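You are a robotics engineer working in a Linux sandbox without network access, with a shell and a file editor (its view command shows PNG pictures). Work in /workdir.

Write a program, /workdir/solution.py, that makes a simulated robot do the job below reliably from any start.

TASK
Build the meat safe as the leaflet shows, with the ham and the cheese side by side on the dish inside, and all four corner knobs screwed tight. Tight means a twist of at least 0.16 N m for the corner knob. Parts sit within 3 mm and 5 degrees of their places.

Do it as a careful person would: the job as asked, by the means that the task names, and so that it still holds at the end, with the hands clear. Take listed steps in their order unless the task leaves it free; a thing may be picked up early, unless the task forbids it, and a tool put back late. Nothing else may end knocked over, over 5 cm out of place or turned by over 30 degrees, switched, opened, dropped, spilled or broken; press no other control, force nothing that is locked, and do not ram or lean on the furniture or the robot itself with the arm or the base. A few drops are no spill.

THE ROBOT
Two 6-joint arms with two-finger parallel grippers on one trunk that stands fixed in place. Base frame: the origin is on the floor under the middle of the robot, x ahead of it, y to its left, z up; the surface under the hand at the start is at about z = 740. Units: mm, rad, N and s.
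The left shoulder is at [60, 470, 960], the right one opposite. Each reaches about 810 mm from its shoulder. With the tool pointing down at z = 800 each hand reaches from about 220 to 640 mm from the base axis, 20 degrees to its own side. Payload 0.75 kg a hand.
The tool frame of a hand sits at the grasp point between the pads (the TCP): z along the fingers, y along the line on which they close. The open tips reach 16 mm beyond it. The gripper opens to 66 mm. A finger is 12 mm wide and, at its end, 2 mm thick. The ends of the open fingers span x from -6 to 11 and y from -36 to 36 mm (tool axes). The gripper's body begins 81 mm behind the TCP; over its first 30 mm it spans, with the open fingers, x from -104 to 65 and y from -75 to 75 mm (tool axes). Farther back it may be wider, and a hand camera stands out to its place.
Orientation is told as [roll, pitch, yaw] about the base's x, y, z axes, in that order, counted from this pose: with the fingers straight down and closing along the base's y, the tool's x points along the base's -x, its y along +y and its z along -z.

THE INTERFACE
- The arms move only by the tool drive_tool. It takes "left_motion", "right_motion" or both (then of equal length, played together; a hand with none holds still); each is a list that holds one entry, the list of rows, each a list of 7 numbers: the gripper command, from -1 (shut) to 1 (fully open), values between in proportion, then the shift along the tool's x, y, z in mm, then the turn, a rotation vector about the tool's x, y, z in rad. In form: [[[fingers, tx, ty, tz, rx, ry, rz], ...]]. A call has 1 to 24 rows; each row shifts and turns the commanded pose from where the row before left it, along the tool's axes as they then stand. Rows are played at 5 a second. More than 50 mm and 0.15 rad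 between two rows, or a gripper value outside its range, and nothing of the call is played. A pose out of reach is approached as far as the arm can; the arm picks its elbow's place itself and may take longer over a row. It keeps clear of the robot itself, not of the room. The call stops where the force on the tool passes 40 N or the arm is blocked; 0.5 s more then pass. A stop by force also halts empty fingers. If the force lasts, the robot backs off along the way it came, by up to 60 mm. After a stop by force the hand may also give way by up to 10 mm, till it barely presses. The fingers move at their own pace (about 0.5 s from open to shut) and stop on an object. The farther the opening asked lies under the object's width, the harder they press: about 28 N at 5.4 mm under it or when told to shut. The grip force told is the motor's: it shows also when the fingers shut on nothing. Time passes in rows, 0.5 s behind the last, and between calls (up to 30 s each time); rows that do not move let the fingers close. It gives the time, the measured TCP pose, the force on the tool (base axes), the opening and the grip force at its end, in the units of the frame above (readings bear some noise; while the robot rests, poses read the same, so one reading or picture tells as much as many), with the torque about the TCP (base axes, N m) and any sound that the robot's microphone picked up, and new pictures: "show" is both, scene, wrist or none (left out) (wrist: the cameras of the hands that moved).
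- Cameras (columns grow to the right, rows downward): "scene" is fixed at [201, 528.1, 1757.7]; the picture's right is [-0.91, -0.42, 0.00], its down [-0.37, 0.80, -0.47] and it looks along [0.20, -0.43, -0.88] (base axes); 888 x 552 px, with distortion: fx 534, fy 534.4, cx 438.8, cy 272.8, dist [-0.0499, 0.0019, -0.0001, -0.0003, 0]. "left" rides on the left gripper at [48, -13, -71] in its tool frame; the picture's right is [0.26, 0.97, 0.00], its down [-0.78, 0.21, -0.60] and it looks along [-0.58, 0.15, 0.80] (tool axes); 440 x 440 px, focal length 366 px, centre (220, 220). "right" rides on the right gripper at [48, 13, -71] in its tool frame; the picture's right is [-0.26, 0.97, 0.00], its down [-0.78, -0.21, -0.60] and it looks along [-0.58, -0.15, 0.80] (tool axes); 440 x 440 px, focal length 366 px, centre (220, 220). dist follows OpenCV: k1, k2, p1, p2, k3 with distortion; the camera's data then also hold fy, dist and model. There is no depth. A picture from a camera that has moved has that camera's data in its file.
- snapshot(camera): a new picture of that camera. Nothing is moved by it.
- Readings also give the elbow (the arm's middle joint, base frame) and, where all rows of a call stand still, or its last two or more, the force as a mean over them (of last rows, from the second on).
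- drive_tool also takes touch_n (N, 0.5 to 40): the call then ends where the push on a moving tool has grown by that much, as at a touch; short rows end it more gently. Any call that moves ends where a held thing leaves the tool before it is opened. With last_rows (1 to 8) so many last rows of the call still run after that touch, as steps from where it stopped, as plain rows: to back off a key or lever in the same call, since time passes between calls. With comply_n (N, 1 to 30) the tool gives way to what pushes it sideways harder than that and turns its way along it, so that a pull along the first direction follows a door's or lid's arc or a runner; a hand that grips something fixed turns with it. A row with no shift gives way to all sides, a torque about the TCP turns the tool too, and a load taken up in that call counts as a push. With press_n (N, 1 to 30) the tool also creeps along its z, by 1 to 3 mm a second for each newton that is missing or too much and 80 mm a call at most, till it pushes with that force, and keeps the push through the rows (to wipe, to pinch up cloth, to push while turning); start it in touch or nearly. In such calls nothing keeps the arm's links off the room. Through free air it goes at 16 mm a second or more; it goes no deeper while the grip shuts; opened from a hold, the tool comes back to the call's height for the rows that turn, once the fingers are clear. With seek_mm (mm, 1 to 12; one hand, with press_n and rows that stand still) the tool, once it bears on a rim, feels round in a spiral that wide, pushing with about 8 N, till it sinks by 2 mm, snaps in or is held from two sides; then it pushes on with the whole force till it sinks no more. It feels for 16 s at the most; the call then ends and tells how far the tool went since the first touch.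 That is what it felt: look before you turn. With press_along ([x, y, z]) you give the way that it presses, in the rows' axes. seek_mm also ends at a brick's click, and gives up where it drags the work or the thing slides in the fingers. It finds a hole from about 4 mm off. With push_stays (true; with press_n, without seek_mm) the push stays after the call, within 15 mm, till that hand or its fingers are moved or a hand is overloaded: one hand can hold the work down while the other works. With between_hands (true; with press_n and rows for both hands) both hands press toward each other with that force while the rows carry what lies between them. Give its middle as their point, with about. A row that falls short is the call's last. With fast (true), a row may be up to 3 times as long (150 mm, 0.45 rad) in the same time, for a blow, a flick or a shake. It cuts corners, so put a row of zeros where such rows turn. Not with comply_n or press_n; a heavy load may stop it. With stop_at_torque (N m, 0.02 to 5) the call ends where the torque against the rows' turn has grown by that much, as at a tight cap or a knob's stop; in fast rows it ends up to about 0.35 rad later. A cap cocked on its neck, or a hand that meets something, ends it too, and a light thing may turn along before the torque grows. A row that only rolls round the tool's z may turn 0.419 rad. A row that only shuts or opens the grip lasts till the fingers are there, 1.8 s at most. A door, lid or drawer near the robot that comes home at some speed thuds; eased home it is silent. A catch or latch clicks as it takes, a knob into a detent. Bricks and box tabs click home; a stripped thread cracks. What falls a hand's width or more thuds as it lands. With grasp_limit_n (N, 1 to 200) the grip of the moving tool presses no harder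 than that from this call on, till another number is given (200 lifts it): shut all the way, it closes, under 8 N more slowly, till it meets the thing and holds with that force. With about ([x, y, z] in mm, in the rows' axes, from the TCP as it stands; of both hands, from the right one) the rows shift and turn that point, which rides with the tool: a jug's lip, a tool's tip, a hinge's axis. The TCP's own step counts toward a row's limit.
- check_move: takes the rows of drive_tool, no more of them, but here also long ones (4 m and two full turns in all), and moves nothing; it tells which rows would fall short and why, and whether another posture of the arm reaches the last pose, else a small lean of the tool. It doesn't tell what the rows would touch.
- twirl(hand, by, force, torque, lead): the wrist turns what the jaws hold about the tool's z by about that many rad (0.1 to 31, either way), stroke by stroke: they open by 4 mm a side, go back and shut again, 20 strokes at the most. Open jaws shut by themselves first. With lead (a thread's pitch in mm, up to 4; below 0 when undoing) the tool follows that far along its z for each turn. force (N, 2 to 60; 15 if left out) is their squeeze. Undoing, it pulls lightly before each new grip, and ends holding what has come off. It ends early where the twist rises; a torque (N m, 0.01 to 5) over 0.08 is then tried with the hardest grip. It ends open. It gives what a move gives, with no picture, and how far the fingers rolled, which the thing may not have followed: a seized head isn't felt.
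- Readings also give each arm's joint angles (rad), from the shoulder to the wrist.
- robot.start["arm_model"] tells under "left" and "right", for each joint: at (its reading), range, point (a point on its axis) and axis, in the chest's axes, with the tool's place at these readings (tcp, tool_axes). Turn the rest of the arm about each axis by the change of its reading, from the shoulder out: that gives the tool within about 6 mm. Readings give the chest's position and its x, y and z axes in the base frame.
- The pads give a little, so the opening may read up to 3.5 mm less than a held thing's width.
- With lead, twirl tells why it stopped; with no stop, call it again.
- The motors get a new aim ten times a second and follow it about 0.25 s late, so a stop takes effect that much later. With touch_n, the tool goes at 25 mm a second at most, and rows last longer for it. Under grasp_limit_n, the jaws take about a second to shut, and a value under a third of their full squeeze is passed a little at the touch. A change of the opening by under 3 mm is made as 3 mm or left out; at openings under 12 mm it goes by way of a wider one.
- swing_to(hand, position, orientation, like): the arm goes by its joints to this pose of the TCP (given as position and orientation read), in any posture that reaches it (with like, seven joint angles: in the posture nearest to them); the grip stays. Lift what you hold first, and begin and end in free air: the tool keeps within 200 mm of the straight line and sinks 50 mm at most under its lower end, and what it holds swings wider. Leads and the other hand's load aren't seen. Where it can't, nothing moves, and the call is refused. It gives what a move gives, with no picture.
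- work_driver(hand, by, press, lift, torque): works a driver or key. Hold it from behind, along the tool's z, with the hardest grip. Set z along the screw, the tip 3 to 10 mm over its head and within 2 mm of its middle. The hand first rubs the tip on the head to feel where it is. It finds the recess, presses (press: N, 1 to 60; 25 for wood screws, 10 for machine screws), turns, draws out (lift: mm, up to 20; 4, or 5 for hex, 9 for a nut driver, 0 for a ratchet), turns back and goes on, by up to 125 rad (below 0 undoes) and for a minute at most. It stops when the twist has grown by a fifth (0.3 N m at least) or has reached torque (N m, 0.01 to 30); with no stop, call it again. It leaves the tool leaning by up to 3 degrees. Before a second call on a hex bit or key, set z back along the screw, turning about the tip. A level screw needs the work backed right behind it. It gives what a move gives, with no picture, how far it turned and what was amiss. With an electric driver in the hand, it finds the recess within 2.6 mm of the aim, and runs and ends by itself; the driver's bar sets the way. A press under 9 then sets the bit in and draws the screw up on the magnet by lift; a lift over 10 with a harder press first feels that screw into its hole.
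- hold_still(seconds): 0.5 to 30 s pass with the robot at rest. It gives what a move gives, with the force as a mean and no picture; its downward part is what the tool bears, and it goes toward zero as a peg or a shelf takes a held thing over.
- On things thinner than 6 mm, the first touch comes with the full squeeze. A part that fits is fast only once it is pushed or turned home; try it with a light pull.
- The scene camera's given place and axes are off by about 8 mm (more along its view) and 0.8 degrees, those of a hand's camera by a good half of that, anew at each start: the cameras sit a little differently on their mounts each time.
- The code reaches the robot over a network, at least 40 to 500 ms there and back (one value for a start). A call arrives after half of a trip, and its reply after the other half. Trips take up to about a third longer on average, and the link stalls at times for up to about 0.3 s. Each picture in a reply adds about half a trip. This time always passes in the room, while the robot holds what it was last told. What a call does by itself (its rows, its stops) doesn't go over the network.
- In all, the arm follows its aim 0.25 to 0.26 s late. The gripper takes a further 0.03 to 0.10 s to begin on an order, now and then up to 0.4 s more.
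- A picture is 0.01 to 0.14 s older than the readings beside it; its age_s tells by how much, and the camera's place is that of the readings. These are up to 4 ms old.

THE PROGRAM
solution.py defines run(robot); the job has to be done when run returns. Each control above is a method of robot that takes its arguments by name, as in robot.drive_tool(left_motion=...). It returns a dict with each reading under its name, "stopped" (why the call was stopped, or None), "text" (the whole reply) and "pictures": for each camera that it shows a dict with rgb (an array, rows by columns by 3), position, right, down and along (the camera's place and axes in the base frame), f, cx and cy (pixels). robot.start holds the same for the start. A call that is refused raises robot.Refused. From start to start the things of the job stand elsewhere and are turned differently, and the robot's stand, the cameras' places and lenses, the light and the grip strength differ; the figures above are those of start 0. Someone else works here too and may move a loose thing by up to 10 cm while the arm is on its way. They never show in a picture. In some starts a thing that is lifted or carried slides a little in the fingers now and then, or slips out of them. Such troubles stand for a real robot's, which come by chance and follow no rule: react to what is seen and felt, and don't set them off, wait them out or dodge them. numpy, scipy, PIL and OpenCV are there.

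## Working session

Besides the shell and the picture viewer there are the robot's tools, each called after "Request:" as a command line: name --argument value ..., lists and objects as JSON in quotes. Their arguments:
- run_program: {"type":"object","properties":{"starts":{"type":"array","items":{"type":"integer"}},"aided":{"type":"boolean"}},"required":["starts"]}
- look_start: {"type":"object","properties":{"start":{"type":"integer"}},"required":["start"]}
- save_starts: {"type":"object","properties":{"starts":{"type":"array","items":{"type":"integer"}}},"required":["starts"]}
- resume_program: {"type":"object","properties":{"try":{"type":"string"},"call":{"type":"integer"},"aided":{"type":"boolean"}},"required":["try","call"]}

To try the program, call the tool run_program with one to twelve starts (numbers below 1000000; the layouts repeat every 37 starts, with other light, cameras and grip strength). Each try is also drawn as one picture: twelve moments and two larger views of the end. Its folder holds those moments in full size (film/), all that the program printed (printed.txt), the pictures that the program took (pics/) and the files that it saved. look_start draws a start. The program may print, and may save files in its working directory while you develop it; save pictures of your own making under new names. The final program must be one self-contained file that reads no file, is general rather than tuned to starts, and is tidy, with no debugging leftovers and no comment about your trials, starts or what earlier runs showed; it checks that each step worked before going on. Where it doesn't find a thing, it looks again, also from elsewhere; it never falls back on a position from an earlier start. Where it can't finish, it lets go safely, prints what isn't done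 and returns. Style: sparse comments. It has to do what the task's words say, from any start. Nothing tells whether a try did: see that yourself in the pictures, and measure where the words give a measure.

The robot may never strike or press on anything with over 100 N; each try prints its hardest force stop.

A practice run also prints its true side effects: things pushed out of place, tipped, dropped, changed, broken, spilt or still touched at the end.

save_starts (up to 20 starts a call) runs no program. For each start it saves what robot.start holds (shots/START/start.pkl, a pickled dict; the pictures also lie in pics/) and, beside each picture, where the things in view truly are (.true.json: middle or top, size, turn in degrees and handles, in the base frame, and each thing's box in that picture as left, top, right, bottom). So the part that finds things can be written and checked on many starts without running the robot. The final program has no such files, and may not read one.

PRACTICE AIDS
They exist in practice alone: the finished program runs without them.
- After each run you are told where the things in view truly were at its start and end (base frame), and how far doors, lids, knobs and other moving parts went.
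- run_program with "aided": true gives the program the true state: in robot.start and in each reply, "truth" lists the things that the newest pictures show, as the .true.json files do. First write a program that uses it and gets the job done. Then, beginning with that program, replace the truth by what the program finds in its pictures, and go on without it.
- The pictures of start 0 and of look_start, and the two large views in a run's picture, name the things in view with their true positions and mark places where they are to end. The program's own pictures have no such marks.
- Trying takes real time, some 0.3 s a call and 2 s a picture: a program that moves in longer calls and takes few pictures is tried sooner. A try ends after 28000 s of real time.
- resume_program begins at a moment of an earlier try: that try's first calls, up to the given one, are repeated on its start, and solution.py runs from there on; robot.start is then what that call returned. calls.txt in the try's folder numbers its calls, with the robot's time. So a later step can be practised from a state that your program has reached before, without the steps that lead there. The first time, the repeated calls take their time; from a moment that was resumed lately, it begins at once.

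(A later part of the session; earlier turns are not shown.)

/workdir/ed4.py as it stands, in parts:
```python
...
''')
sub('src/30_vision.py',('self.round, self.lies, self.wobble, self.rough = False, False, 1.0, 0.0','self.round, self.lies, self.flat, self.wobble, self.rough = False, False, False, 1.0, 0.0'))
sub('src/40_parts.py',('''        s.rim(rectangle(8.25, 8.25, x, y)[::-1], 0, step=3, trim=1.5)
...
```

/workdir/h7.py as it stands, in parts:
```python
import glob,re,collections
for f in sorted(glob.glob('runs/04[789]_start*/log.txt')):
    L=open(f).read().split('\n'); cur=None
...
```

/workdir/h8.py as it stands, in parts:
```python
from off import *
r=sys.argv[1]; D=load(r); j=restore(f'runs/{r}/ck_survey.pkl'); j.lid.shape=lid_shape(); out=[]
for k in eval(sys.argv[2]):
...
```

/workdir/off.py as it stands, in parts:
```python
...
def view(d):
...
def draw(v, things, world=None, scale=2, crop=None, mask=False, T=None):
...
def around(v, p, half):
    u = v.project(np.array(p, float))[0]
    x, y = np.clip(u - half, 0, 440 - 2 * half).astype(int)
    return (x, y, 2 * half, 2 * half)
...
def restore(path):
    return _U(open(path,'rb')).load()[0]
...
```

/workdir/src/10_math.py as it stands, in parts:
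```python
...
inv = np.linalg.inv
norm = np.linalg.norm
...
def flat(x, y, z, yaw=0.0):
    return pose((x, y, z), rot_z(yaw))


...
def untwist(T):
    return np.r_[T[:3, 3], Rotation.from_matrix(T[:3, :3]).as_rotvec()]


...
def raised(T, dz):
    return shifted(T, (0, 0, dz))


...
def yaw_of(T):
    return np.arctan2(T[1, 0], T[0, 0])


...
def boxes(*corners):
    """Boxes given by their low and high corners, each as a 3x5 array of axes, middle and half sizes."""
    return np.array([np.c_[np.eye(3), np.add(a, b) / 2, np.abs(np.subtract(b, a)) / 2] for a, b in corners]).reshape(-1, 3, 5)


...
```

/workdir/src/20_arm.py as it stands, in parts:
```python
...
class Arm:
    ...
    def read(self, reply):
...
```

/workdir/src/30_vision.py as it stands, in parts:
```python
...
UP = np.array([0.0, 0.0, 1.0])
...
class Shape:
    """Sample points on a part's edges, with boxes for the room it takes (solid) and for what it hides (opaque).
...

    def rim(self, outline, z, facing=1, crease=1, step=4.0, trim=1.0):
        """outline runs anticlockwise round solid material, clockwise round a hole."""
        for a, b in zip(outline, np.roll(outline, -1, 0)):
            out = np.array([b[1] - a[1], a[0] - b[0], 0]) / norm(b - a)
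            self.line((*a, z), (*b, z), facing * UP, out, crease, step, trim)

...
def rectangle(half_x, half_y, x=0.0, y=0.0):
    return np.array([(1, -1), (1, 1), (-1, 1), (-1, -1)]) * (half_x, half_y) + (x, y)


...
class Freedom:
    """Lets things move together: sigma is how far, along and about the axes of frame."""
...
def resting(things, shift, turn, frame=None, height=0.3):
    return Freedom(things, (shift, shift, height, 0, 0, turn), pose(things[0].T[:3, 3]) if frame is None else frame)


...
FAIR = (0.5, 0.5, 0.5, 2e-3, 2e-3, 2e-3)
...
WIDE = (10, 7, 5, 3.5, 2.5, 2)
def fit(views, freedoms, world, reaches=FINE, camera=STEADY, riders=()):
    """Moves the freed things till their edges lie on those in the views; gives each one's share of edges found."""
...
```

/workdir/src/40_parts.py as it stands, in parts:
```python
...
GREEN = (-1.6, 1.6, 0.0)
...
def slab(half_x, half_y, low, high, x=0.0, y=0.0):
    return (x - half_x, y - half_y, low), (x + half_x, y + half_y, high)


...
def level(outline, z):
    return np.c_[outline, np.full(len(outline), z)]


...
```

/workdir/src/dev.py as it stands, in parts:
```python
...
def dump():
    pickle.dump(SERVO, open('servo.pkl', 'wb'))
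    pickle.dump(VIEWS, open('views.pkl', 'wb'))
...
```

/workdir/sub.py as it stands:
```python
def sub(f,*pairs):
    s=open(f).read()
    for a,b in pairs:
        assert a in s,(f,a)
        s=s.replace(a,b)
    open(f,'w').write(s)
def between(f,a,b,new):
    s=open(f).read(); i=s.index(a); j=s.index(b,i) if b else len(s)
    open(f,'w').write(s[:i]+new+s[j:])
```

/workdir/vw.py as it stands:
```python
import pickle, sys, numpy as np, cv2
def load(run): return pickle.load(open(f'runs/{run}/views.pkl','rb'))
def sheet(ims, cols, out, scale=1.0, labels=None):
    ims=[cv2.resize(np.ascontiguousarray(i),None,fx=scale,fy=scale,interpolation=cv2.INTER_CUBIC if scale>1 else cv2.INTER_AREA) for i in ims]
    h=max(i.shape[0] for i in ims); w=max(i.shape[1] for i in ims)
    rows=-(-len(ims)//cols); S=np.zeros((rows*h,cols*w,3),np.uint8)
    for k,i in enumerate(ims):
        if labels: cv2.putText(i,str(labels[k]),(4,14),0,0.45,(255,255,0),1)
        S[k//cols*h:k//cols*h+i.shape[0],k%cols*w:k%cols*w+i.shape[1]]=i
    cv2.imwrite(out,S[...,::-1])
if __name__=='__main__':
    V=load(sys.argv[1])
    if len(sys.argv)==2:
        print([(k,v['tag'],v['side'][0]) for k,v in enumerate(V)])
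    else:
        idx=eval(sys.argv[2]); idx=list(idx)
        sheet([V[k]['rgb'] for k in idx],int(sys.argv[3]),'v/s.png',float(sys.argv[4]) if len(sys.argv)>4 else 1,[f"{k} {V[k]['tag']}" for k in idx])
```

View /workdir/v/s.png

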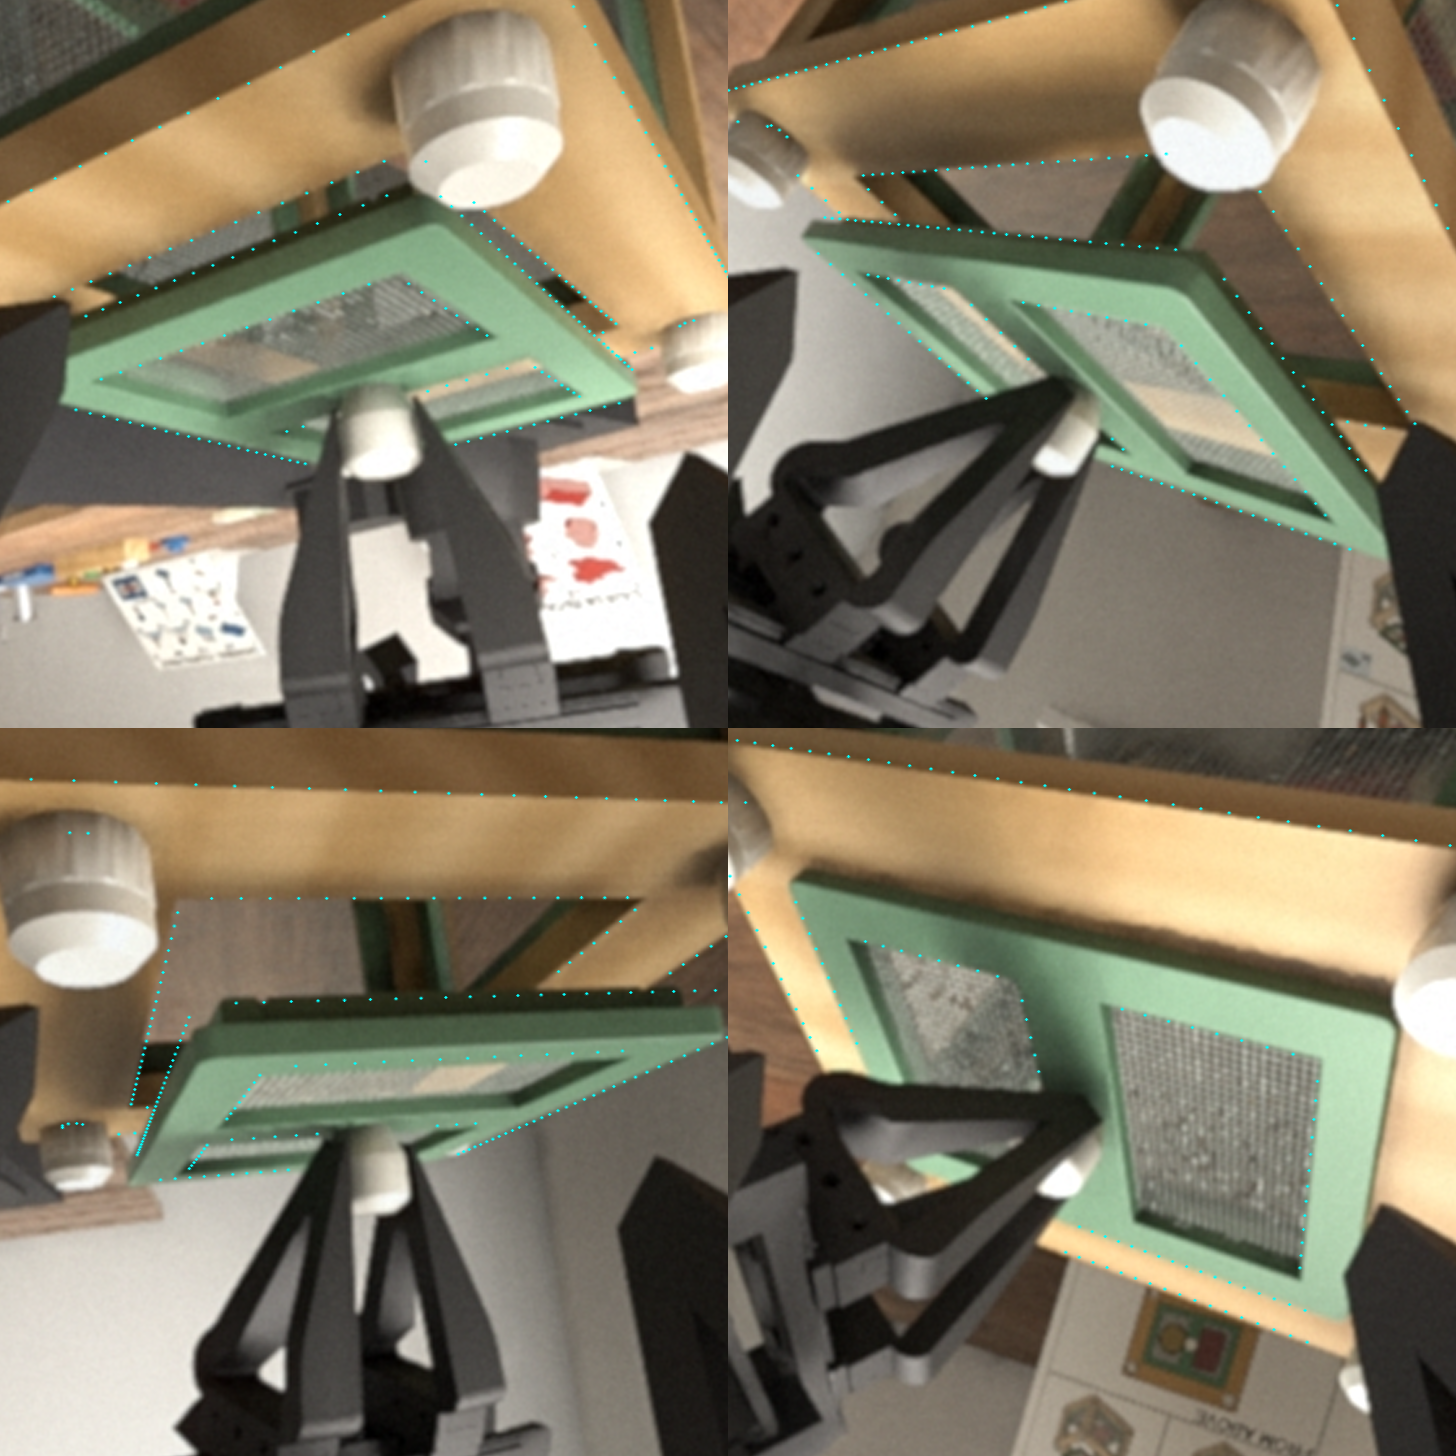

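```bash
cd /workdir && python3 - <<'E'
from sub import sub
sub('src/30_vision.py',
('''    def rim(self, outline, z, facing=1, crease=1, step=4.0, trim=1.0):
        """outline runs anticlockwise round solid material, clockwise round a hole."""''',
'''    def rim(self, outline, z, facing=1, crease=1, step=4.0, trim=1.0, slant=0.0):
        """outline runs anticlockwise round solid material, clockwise round a hole; slant tips the level face outward."""'''),
("self.line((*a, z), (*b, z), facing * UP, out, crease, step, trim)", "self.line((*a, z), (*b, z), facing * UP * np.cos(slant) + out * np.sin(slant), out, crease, step, trim)"))
E
cat > h9.py <<'E'
from off import *
def variant(kind,depth=6,hx=77,hy=52):
    s = Shape(GREEN, boxes(slab(83, 58, 0, 8), slab(hx, hy, -depth, 0), slab(11, 11, 8, 32)), pure=True)
    s.rim(rectangle(83, 58), 8, crease=1 if kind=='C' else -1, step=5, trim=5)
    s.rim(rectangle(83, 58), 0, facing=-1, crease=-1, step=5, trim=5, slant=0 if kind=='A' else np.pi/4)
    if kind!='A': s.rim(rectangle(hx, hy), -depth, facing=-1, crease=-1, step=5, trim=5)
    for x in (-39.8, 39.8): s.rim(rectangle(27.8, 43, x)[::-1], 8, crease=-1, step=6, trim=3)
    s.tips = level(rectangle(77, 52), -6)
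    return s
import re
V={'A':variant('A'),'B':variant('B'),'C':variant('C'),'C5':variant('C',5),'C7':variant('C',7)}
res={k:[] for k in V}
for r in sorted(glob.glob('runs/049_start*'))[:11]:
    L=open(r+'/log.txt').read(); L=L[L.rindex('PLAN lid'):]
    G=[eval(x) for x in re.findall(r'study lid (\[[\d, ]+\])',L)]
    D=load(r[5:]); j=restore(f'{r}/ck_survey.pkl'); hover=G[1]; seated=G[-1]
    line=r[5:]
    for name,s in V.items():
        j.lid.shape=s; o=[]
        for ks in (hover[:2],seated):
            for t,(n,_,T) in zip(j.world,D[ks[-1]]['things']): t.T=T
            vs=[view(D[k]) for k in ks]; T0=j.lid.T
            sh=fit(vs,[Freedom([j.lid],(3,3,3,.04,.04,.04)),resting([j.frame],1.5,0.01,height=0.1)],j.world,WIDE,FAIR)[0]
            rel=untwist(inv(j.frame.T)@j.lid.T@flat(0,0,0,np.pi*round(yaw_of(inv(j.frame.T)@j.lid.T)/np.pi)))
            o+=[sh,j.lid.shown,*(untwist(inv(T0)@j.lid.T)[:3] if ks is not seated else [norm(rel[:2]),rel[2],57*norm(rel[3:])])]
        res[name].append(o)
    del D
for k,v in res.items():
    v=np.array(v); print(k,'hover share',v[:,0].round(2),'n',v[:,1].mean().round(),'dz',v[:,4].mean().round(1)); print('   seated share',v[:,5].mean().round(2),v[:,5].min().round(2),'n',v[:,6].mean().round(),'across',v[:,7].mean().round(2),'up',v[:,8].mean().round(2),v[:,8].std().round(2),'turn',v[:,9].mean().round(2))
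E
python3 h9.py
```

```text
A hover share [0.64 0.66 0.52 0.7  0.73 0.67 0.63 0.69 0.68 0.74 0.66] n 244.0 dz 0.1
   seated share 0.93 0.86 n 135.0 across 0.77 up -1.69 0.13 turn 0.43
B hover share [0.63 0.69 0.52 0.66 0.7  0.63 0.6  0.58 0.58 0.73 0.6 ] n 253.0 dz 0.2
   seated share 0.93 0.86 n 135.0 across 0.77 up -1.69 0.13 turn 0.43
C hover share [0.58 0.67 0.54 0.68 0.57 0.52 0.63 0.46 0.64 0.69 0.69] n 356.0 dz -0.1
   seated share 0.93 0.88 n 186.0 across 0.79 up -1.74 0.16 turn 0.44
C5 hover share [0.66 0.71 0.58 0.71 0.67 0.65 0.68 0.38 0.67 0.77 0.71] n 338.0 dz -0.1
   seated share 0.93 0.88 n 186.0 across 0.79 up -1.74 0.16 turn 0.44
C7 hover share [0.6  0.67 0.51 0.64 0.58 0.56 0.63 0.5  0.67 0.7  0.7 ] n 362.0 dz -0.1
   seated share 0.93 0.88 n 186.0 across 0.79 up -1.74 0.16 turn 0.44
```

```bash
cd /workdir && cat > h10.py <<'E'
from off import *
import re
def variant(p):
    fx,fy,top,under,hx,hy,low,wx,wy,wc=p
    s = Shape(GREEN, boxes(slab(fx, fy, under, top), slab(hx, hy, low, under), slab(11, 11, 8, 32)), pure=True)
    s.rim(rectangle(fx, fy), top, crease=1, step=5, trim=6)
    s.rim(rectangle(fx, fy), under, facing=-1, crease=-1, step=5, trim=6, slant=np.arctan2(under-low,fx-hx))
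    s.rim(rectangle(hx, hy), low, facing=-1, crease=-1, step=5, trim=6)
    for x in (-wc, wc): s.rim(rectangle(wx, wy, x)[::-1], top, crease=-1, step=6, trim=3)
    return s
cases=[]
for r in sorted(glob.glob('runs/049_start*'))[:11]:
    L=open(r+'/log.txt').read(); L=L[L.rindex('PLAN lid'):]
    G=[eval(x) for x in re.findall(r'study lid (\[[\d, ]+\])',L)]
    D=load(r[5:]); j=restore(f'{r}/ck_survey.pkl')
    for t,(n,_,T) in zip(j.world,D[G[1][-1]]['things']): t.T=T
    cases.append((j,[view(D[k]) for k in G[1][:2]],j.lid.T.copy())); del D
pickle.dump([([ (v.d) for v in vs],T) for j,vs,T in cases],open('/tmp/lidcases.pkl','wb'))
def score(p):
    s=variant(p); f=n=0
    for j,vs,T in cases:
        j.lid.shape=s; j.lid.T=T
        fit(vs,[Freedom([j.lid],(3,3,3,.04,.04,.04))],[j.frame]+j.knobs,WIDE,FAIR); f+=j.lid.found; n+=j.lid.shown
    return f/n
p=np.array([83,58,8,0,77,52,-6,27.8,43,39.8]); best=score(p); print(best)
for step in (1.5,1,0.6):
    for k in (3,6,(4,5),(0,1),7,8,9):
        for sg in (1,-1):
            while True:
                q=p.copy(); q[np.atleast_1d(k)]+=sg*step; s=score(q)
                if s>best+0.002: best,p=s,q
                else: break
    print(step,round(best,3),p,flush=True)
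score(p)
sheet([draw(vs[k],[j.lid],[j.lid,j.frame]+j.knobs,2.6,around(vs[k],j.lid.T[:3,3],140)) for j,vs,T in cases[:2] for k in (0,1)],2,'v/s.png',1)
E
timeout 570 python3 h10.py
```

```text
0.6534323770491803
1.5 0.762 [83.  58.   8.   1.5 77.  52.  -4.5 27.8 43.  39.8]
1 0.765 [83.  58.   8.   2.5 77.  52.  -4.5 27.8 43.  39.8]
0.6 0.785 [83.  58.   8.   1.9 77.  52.  -4.5 28.4 43.6 39.8]
```

View /workdir/v/s.png

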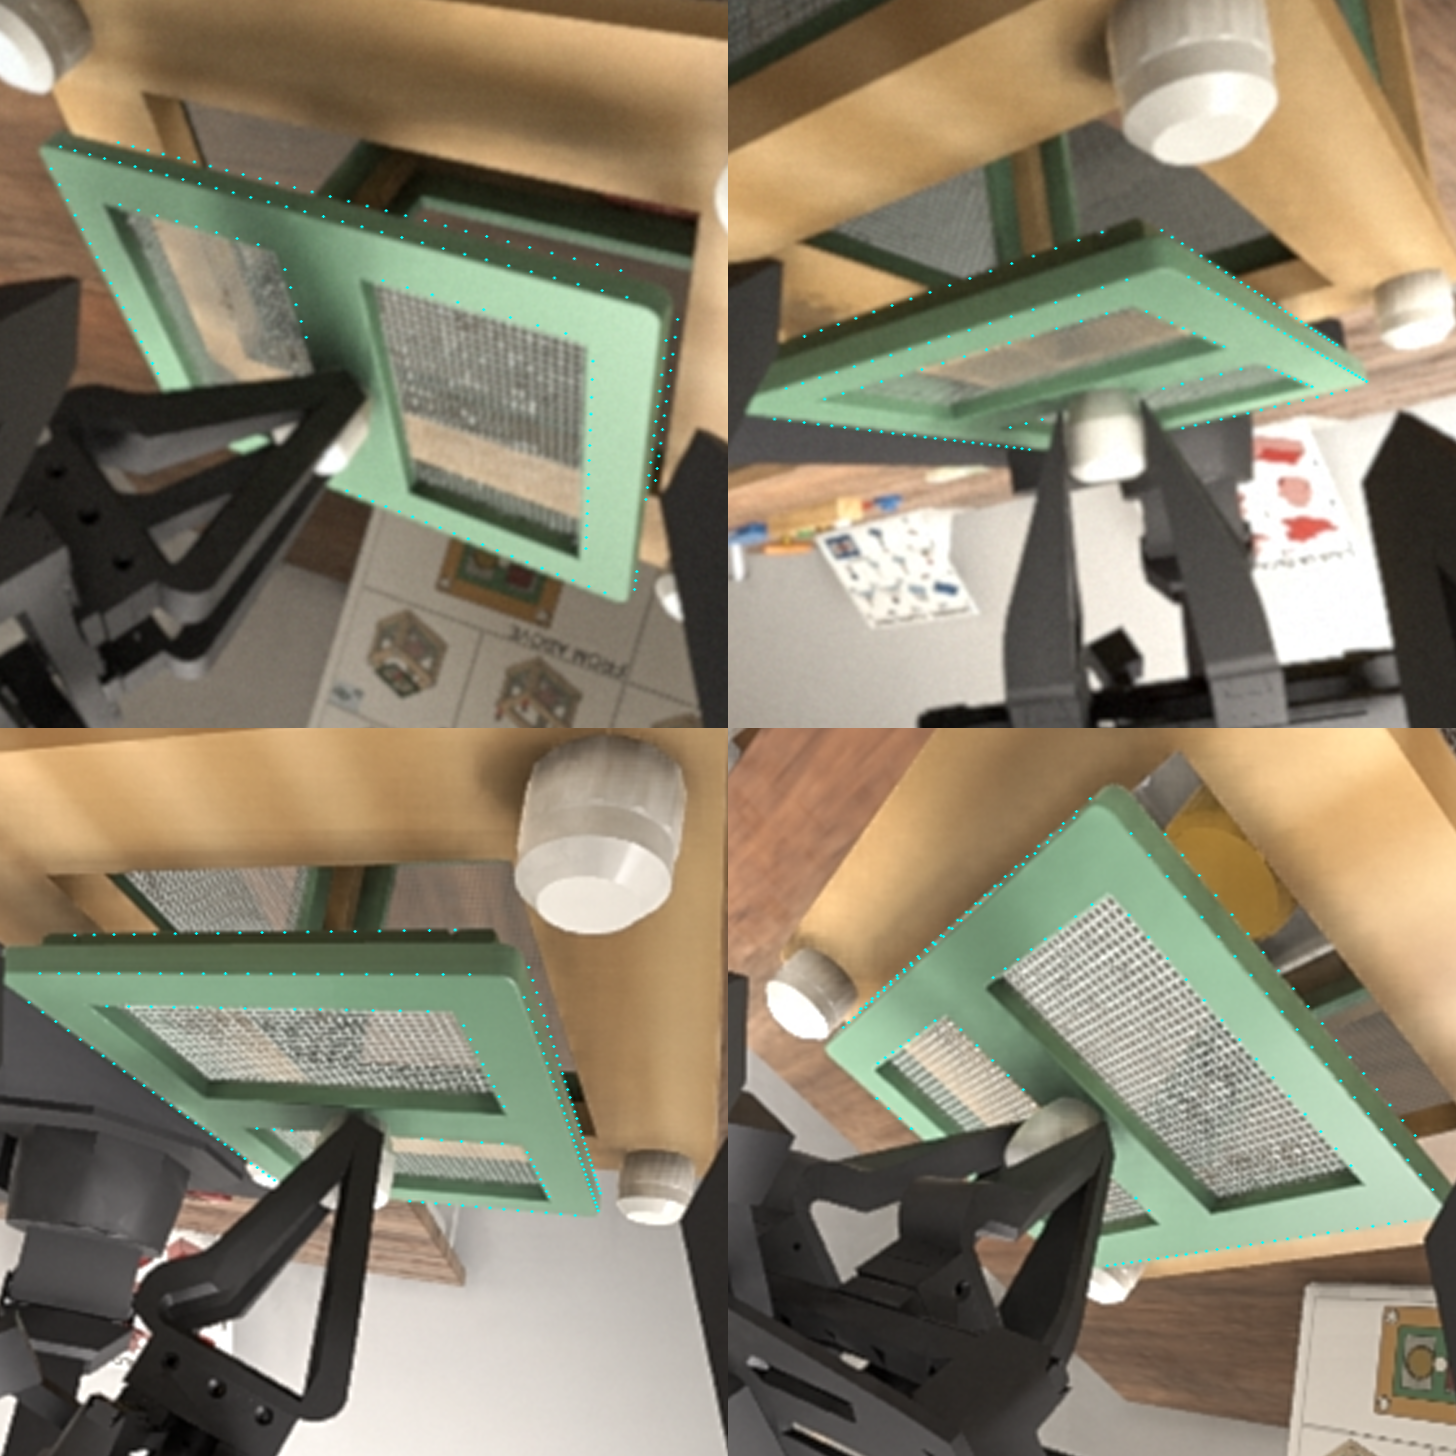

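```bash
cd /workdir && python3 - <<'E'
s=open('h9.py').read()
s=s.replace("slab(83, 58, 0, 8)","slab(83, 58, 0, TOP)").replace("rectangle(83, 58), 8,","rectangle(83, 58), TOP,").replace("[::-1], 8,","[::-1], TOP,").replace("def variant(kind,depth=6,hx=77,hy=52):","def variant(kind,depth=6,hx=77,hy=52,TOP=6.2,w=0):").replace("rectangle(27.8, 43, x)","rectangle(27.8+w, 43+w, x)")
s=s.replace("'C5':variant('C',5),'C7':variant('C',7)","'Bw':variant('B',w=0.5),'B76':variant('B',6,76.3,51.3)")
s=s.replace("vs=[view(D[k]) for k in ks]; T0=j.lid.T","vs=[view(D[k]) for k in ks]; T0=j.lid.T=raised(j.lid.T,1.8)")
open('h9.py','w').write(s)
E
python3 h9.py
```

```text
A hover share [0.71 0.8  0.66 0.87 0.69 0.81 0.75 0.45 0.73 0.9  0.74] n 244.0 dz -0.1
   seated share 0.89 0.81 n 181.0 across 1.06 up 0.04 0.26 turn 0.6
B hover share [0.73 0.8  0.69 0.88 0.74 0.86 0.75 0.74 0.81 0.89 0.76] n 256.0 dz -0.2
   seated share 0.9 0.82 n 166.0 across 0.95 up -0.0 0.23 turn 0.61
C hover share [0.79 0.83 0.69 0.81 0.75 0.73 0.78 0.32 0.68 0.85 0.85] n 356.0 dz 0.0
   seated share 0.92 0.85 n 217.0 across 0.85 up -0.0 0.27 turn 0.46
Bw hover share [0.74 0.83 0.73 0.88 0.78 0.88 0.81 0.72 0.85 0.88 0.81] n 260.0 dz -0.1
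   seated share 0.89 0.81 n 167.0 across 0.9 up 0.11 0.2 turn 0.7
B76 hover share [0.75 0.81 0.71 0.89 0.71 0.86 0.73 0.52 0.82 0.9  0.78] n 242.0 dz -0.2
   seated share 0.9 0.82 n 166.0 across 0.95 up -0.0 0.23 turn 0.61
```

```bash
cd /workdir && ls && cat src/40_parts.py
```

```text
a1.py
a2.py
a3.py
a4.py
b1.py
b2.py
b3.py
b4.py
b5.py
b6.py
c1.py
c2.py
cal1.pkl
cal1.py
cal2.py
cal3.py
cal4.py
d1.py
d2.py
d3.py
d4.py
d5.py
e1.py
e10.py
e11.py
e12.py
e13.py
e14.py
e15.py
e16.py
e17.py
e2.py
e3.py
e4.py
e5.py
e6.py
e7.py
e8.py
e9.py
ed1.py
ed2.py
ed3.py
ed4.py
ev.py
exp1.py
exp10.py
exp11.py
exp12.py
exp13.py
exp14.py
exp15.py
exp15a.py
exp16.py
exp17.py
exp18.py
exp19.py
exp2.py
exp20.py
exp21.py
exp3.py
exp4.py
exp5.py
exp6.py
exp7.py
exp8.py
exp9.py
f1.py
f2.py
f3.py
f4.py
f5.py
final.py
fr1.py
g1.py
g10.py
g2.py
g3.py
g4.py
g5.py
g6.py
g7.py
g8.py
g9.py
h1.py
h10.py
h2.py
h3.py
h4.py
h5.py
h6.py
h7.py
h8.py
h9.py
kin0.py
lay.py
lib0.py
m1.py
m2.py
m3.py
m4.py
m5.py
mk.sh
montage.py
o1.txt
o2.txt
off.py
pics
pl1.py
plot.py
runs
s1.py
s2.py
shots
solution.py
src
src_bak1
src_bak2
src_bak3
src_bak4
src_bak5
src_bak6
src_bak7
src_bak8
src_bak9
st.py
start0
sub.py
t1.py
t2.py
t3.py
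t4.py
t5.py
v
vw.py


# ---------------------------------------------------------------- the parts

WOOD = (0.0, 1.5, -1.5)
GREEN = (-1.6, 1.6, 0.0)
RED = (1.5, -1.5, 0.0)
YELLOW = (0.5, 0.7, -1.2)
STEEL = (-0.6, 0.0, 1.0)
WHITE = (0.1, 0.3, 0.6)
BASE_TOP = 28.6
RECESS = 3.0
POST_HEIGHT = 124.0
TENON = 14.0
STUD = 24.0
BOARD = 12.0
THREAD = 5.9
PITCH = 1.0
TIGHT = 0.16
KNOB_GRIP = 15.5
KNOB_HEIGHT = 21.0
RACK_TOP = 23.8
SLOT = 22.0
CORNERS = np.array([(97.0, 72.0), (-97.0, 72.0), (-97.0, -72.0), (97.0, -72.0)])
SIDEWAYS = np.pi / 2
QUARTERS = np.arange(4) * np.pi / 2
LEANS = (0, 0.15, -0.15, 0.28, -0.28, 0.38, -0.38)
ALL_ROUND = np.arange(16) * np.pi / 8
POST_ROW = (-90, -30, 30, 90)
PANEL_ROW = (-72, -24, 24, 72)
LEAFLET = pose((0, 0, 5), rot_y(-np.pi / 3))
STUD_BODY = turned((2.9, POST_HEIGHT), (2.9, POST_HEIGHT + STUD - 1), (2.0, POST_HEIGHT + STUD))


def slab(half_x, half_y, low, high, x=0.0, y=0.0):
    return (x - half_x, y - half_y, low), (x + half_x, y + half_y, high)


def walls(half_x, half_y, width, low, high):
    return [slab(half_x, width / 2, low, high, y=side * (half_y - width / 2)) for side in (-1, 1)] + \
           [slab(width / 2, half_y, low, high, x=side * (half_x - width / 2)) for side in (-1, 1)]


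def along_walls(half_x, half_y, z, corner):
    """Places to take a tray or frame by a side; the middle of a long side is best."""
    offsets = lambda half: np.linspace(corner - half, half - corner, 5)
    return [((d, side * half_y, z), yaw, (d / 35) ** 2) for yaw in QUARTERS[::2] for side in (-1, 1) for d in offsets(half_x)] + \
           [((side * half_x, d, z), yaw, 1 + (d / 35) ** 2) for yaw in QUARTERS[1::2] for side in (-1, 1) for d in offsets(half_y)]


def all_round(z):
    """Places to take a round thing: across its middle, or with the fingertips if it lies far off."""
    return [(rot_z(yaw) @ (-short, 0, z + short / 2), yaw, short / 4) for yaw in np.arange(32) * np.pi / 16 for short in (0, 7)]


def level(outline, z):
    return np.c_[outline, np.full(len(outline), z)]


def base_shape():
    """Origin: middle of the top face, x along its length."""
    body = [slab(115, 90, -BASE_TOP, -RECESS), *walls(115, 90, 38, -BASE_TOP, 0)]
    mouth = slab(79, 54, -RECESS, 6)  # Edges in here would be taken for those of the recess.
    s = Shape(WOOD, boxes(*body), boxes(*body, mouth), top=BRIGHT)
    s.rim(rectangle(115, 90), 0, step=6, trim=8)
    for x, y in CORNERS:
        s.rim(rectangle(8.25, 8.25, x, y)[::-1], 0, step=3, trim=1.5)
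    s.flat = True
    return s


def frame_shape():
    """Origin: middle of the top face."""
    s = Shape(WOOD, boxes(*walls(115, 90, 37.3, -BOARD, 0)), top=BRIGHT)
    s.rim(rectangle(115, 90), 0, step=6, trim=8)
    s.rim(rectangle(77.7, 52.7)[::-1], 0, step=6, trim=3)
    for x, y in CORNERS:
        s.rim(circle(3.8, 8, x, y)[::-1], 0, trim=0)
    s.tips = level(CORNERS, -BOARD)
    s.hold(37.3, 56, along_walls(96.3, 71.3, 7, 40))
    s.flat = True
    return s


def post_shape():
    """Origin: middle of the shoulder above the tenon; the grooves face +x and +y."""
    tenon = slab(7.5, 7.5, -TENON, 0)
    core = [((*low, 0), (*high, POST_HEIGHT)) for low, high in
            (((-13, -13), (6, 6)), ((-13, -13), (13, -4)), ((-13, -13), (-4, 13)), ((4, 4), (13, 13)))]
    s = Shape(WOOD, boxes(tenon, slab(13, 13, 0, POST_HEIGHT), slab(3, 3, POST_HEIGHT, POST_HEIGHT + STUD)),
              boxes(tenon, *core, slab(2.2, 2.2, POST_HEIGHT + 1, POST_HEIGHT + STUD - 1)), top=BRIGHT)
    section = np.array([(13, -13), (13, -4), (6, -4), (6, 4), (13, 4), (13, 13),
                        (4, 13), (4, 6), (-4, 6), (-4, 13), (-13, 13), (-13, -13)], float)
    s.rim(section, POST_HEIGHT, crease=0, step=2.5)
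    s.rim(section, 0, facing=-1, crease=-1, step=2.5)
    s.uprights(section, 1, POST_HEIGHT - 1)
    s.rim(rectangle(7.5, 7.5), -TENON, facing=-1, crease=-1, step=2.5, trim=2)
    s.uprights(rectangle(7.5, 7.5), 2 - TENON, 0, step=2.5)
    s.hull(STUD_BODY, STEEL, 20)
    s.tips = level(rectangle(8.5, 8.5), -TENON)
    s.hold(26, 44, [((0, 0, z), yaw, (106 - z) / 100) for z in (106, 90) for yaw in QUARTERS], rise=TENON + 25)
    s.hold(26, 44, [((0, 0, 80), yaw, 2) for yaw in QUARTERS], rise=TENON + 25, tilts=(0.8, 0.95, SIDEWAYS), short=8)
    s.lies = True
    return s


def panel_shape(half, border=15.0):
    """Origin: middle of the lower edge, x along it."""
    bars = [slab(half, 3, z, z + border) for z in (0, POST_HEIGHT - border)] + \
           [slab(border / 2, 3, 0, POST_HEIGHT, x=side * (half - border / 2)) for side in (-1, 1)]
    s = Shape(GREEN, boxes(slab(half, 3, 0, POST_HEIGHT)), boxes(*bars), pure=True)
    s.rim(rectangle(half, 3), POST_HEIGHT, crease=0, step=5)
    s.rim(rectangle(half, 3), 0, facing=-1, crease=-1, step=5)
    s.uprights(rectangle(half, 3), 1, POST_HEIGHT - 1, crease=-1)
    s.tips = level(rectangle(half, 4), 0)
    s.hold(6, 26, [((x, 0, POST_HEIGHT - 6), yaw, (x / 45) ** 2) for x in np.arange(-4, 5) * 13.0 if abs(x) < half - 24
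                   for yaw in QUARTERS[::2]], rise=40)
    return s


def lid_shape():
    """Origin: middle of the underside of its flange."""
    s = Shape(GREEN, boxes(slab(83, 58, 0, 8), slab(77, 52, -6, 0), slab(11, 11, 8, 32)), pure=True)
    s.rim(rectangle(83, 58), 8, crease=-1, step=5, trim=5)
    s.rim(rectangle(83, 58), 0, facing=-1, crease=-1, step=5, trim=5)
    for x in (-39.8, 39.8):
        s.rim(rectangle(27.8, 43, x)[::-1], 8, crease=-1, step=6, trim=3)
    s.tips = level(rectangle(77, 52), -6)
    s.hold(22, 46, all_round(28.5), core=slice(0, 2))
    return s


def dish_shape():
    """Origin: middle of the foot."""
    s = Shape(WHITE, boxes(slab(72, 47, 0, 3), *walls(75, 50, 3, 0, 18)), boxes(slab(71, 46, 0, 17)))
    s.rim(rectangle(75, 49.7), 17, crease=-1, trim=13)
    s.rim(rectangle(74, 49), 0.5, facing=-1, crease=-1, trim=13)
    s.tips = level(rectangle(70, 45), 0)
    s.hold(3, 18, along_walls(73.5, 48.5, 23, 26), leans=LEANS)
    return s


def round_shape(tint, pure, *profile):
    """Origin: middle of the foot."""
    radius, height = np.max(profile, axis=0)
    s = Shape(tint, boxes(slab(radius, radius, 0, height)), boxes(slab(0.6 * radius, 0.6 * radius, 1, height - 1)), pure)
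    s.hull(turned(*profile), tint)
    s.tips = level(circle(0.7 * radius, 4), 0)
    s.round = True
    return s


def cheese_shape():
    s = round_shape(YELLOW, True, (24.8, 0), (26.5, 3), (26.5, 31), (23.4, 36))
    s.hold(53, 66, all_round(27), force=5, core=slice(0))
    s.hold(53, 66, [((0, 0, 20), yaw, 2) for yaw in QUARTERS], force=5, tilts=(SIDEWAYS,), core=slice(0))
    s.wobble, s.rough, s.lies = 0.25, 0.5, True
    return s


def knob_shape():
    s = round_shape(WHITE, False, (12, 0), (12.2, 17), (8, KNOB_HEIGHT))
    for z, short, tilts in ((KNOB_GRIP, 7, TILTS[:8]), (12, 9, (0.95, SIDEWAYS)), (7, 8, (2.2, 2.35))):
        s.hold(24.5, 42, [((0, 0, z), yaw, short - 7) for yaw in ALL_ROUND], tilts=tilts, core=slice(0), short=short)
    s.wobble, s.lies = 0.05, True
    return s


def ham_shape():
    """Origin: middle of the foot, y along its length, the fat toward +x."""
    s = Shape(RED, boxes(slab(25, 37, 0, 35)), boxes(slab(15, 26, 2, 33)), pure=True)
    body = np.array([(a * (x - inset), b * (y - inset), z) for inset, z in ((2.5, 0), (0, 5), (0, 33), (2.5, 38))
                     for a in (-1, 1) for b in (-1, 1) for x, y in ((24.5, 32), (20.5, 36))])
    s.hull(body, np.where(body[:, :1] > 0, np.where(np.abs(body[:, 1:2]) < 33, BRIGHT, 0), RED))
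    s.line((15.5, -31, 38), (15.5, 31, 38), UP, (0.2, 0, -1), -1, step=8)
    s.tips = level(rectangle(22, 34), 0)
    s.hold(50, 66, [((0, y, z), yaw, abs(y) / 8 + (z - 29) / 4) for y, z in ((0, 29), (-10, 29), (10, 29), (-20, 33), (20, 33))
                    for yaw in QUARTERS[1::2]], force=5, leans=LEANS, skews=(0, 0.2, -0.2), squares=0.45)
    s.wobble, s.rough = 0.4, 0.6
    return s


def rack_shape(half_x, half_y, height):
    """Origin: middle of the foot."""
    s = Shape(WOOD, boxes(slab(half_x, half_y, 0, height)), top=BRIGHT)
    s.rim(rectangle(half_x, half_y), height, trim=6)
    return s


def leaflet_shape():
    """The foot of the leaflet on its stand. Origin: on the table under the middle of its lower edge, x away from the robot."""
    s = Shape(WHITE, boxes(slab(3, 210, 0, 8, 3)))
    up, front = LEAFLET[:3, 0], LEAFLET[:3, 2]
    s.line(*apply(LEAFLET, [(0, -210, 0), (0, 210, 0)]), front, -up, -1, step=8)
    for side in (-1, 1):
        s.line(*apply(LEAFLET, [(0, 210 * side, 0), (70, 210 * side, 0)]), front, (0, side, 0), -1)
    return s


def post_row_shape():
    """The post rack with the studs of its four posts, which stand out better than wood on wood."""
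    s = rack_shape(115, 25, RACK_TOP)
    for x in POST_ROW:
        s.hull(STUD_BODY + (x, 0, RACK_TOP), STEEL, 16)
        s.opaque = np.concatenate([s.opaque, boxes(slab(13, 13, RACK_TOP, RACK_TOP + POST_HEIGHT - 1, x))])
    return s
```

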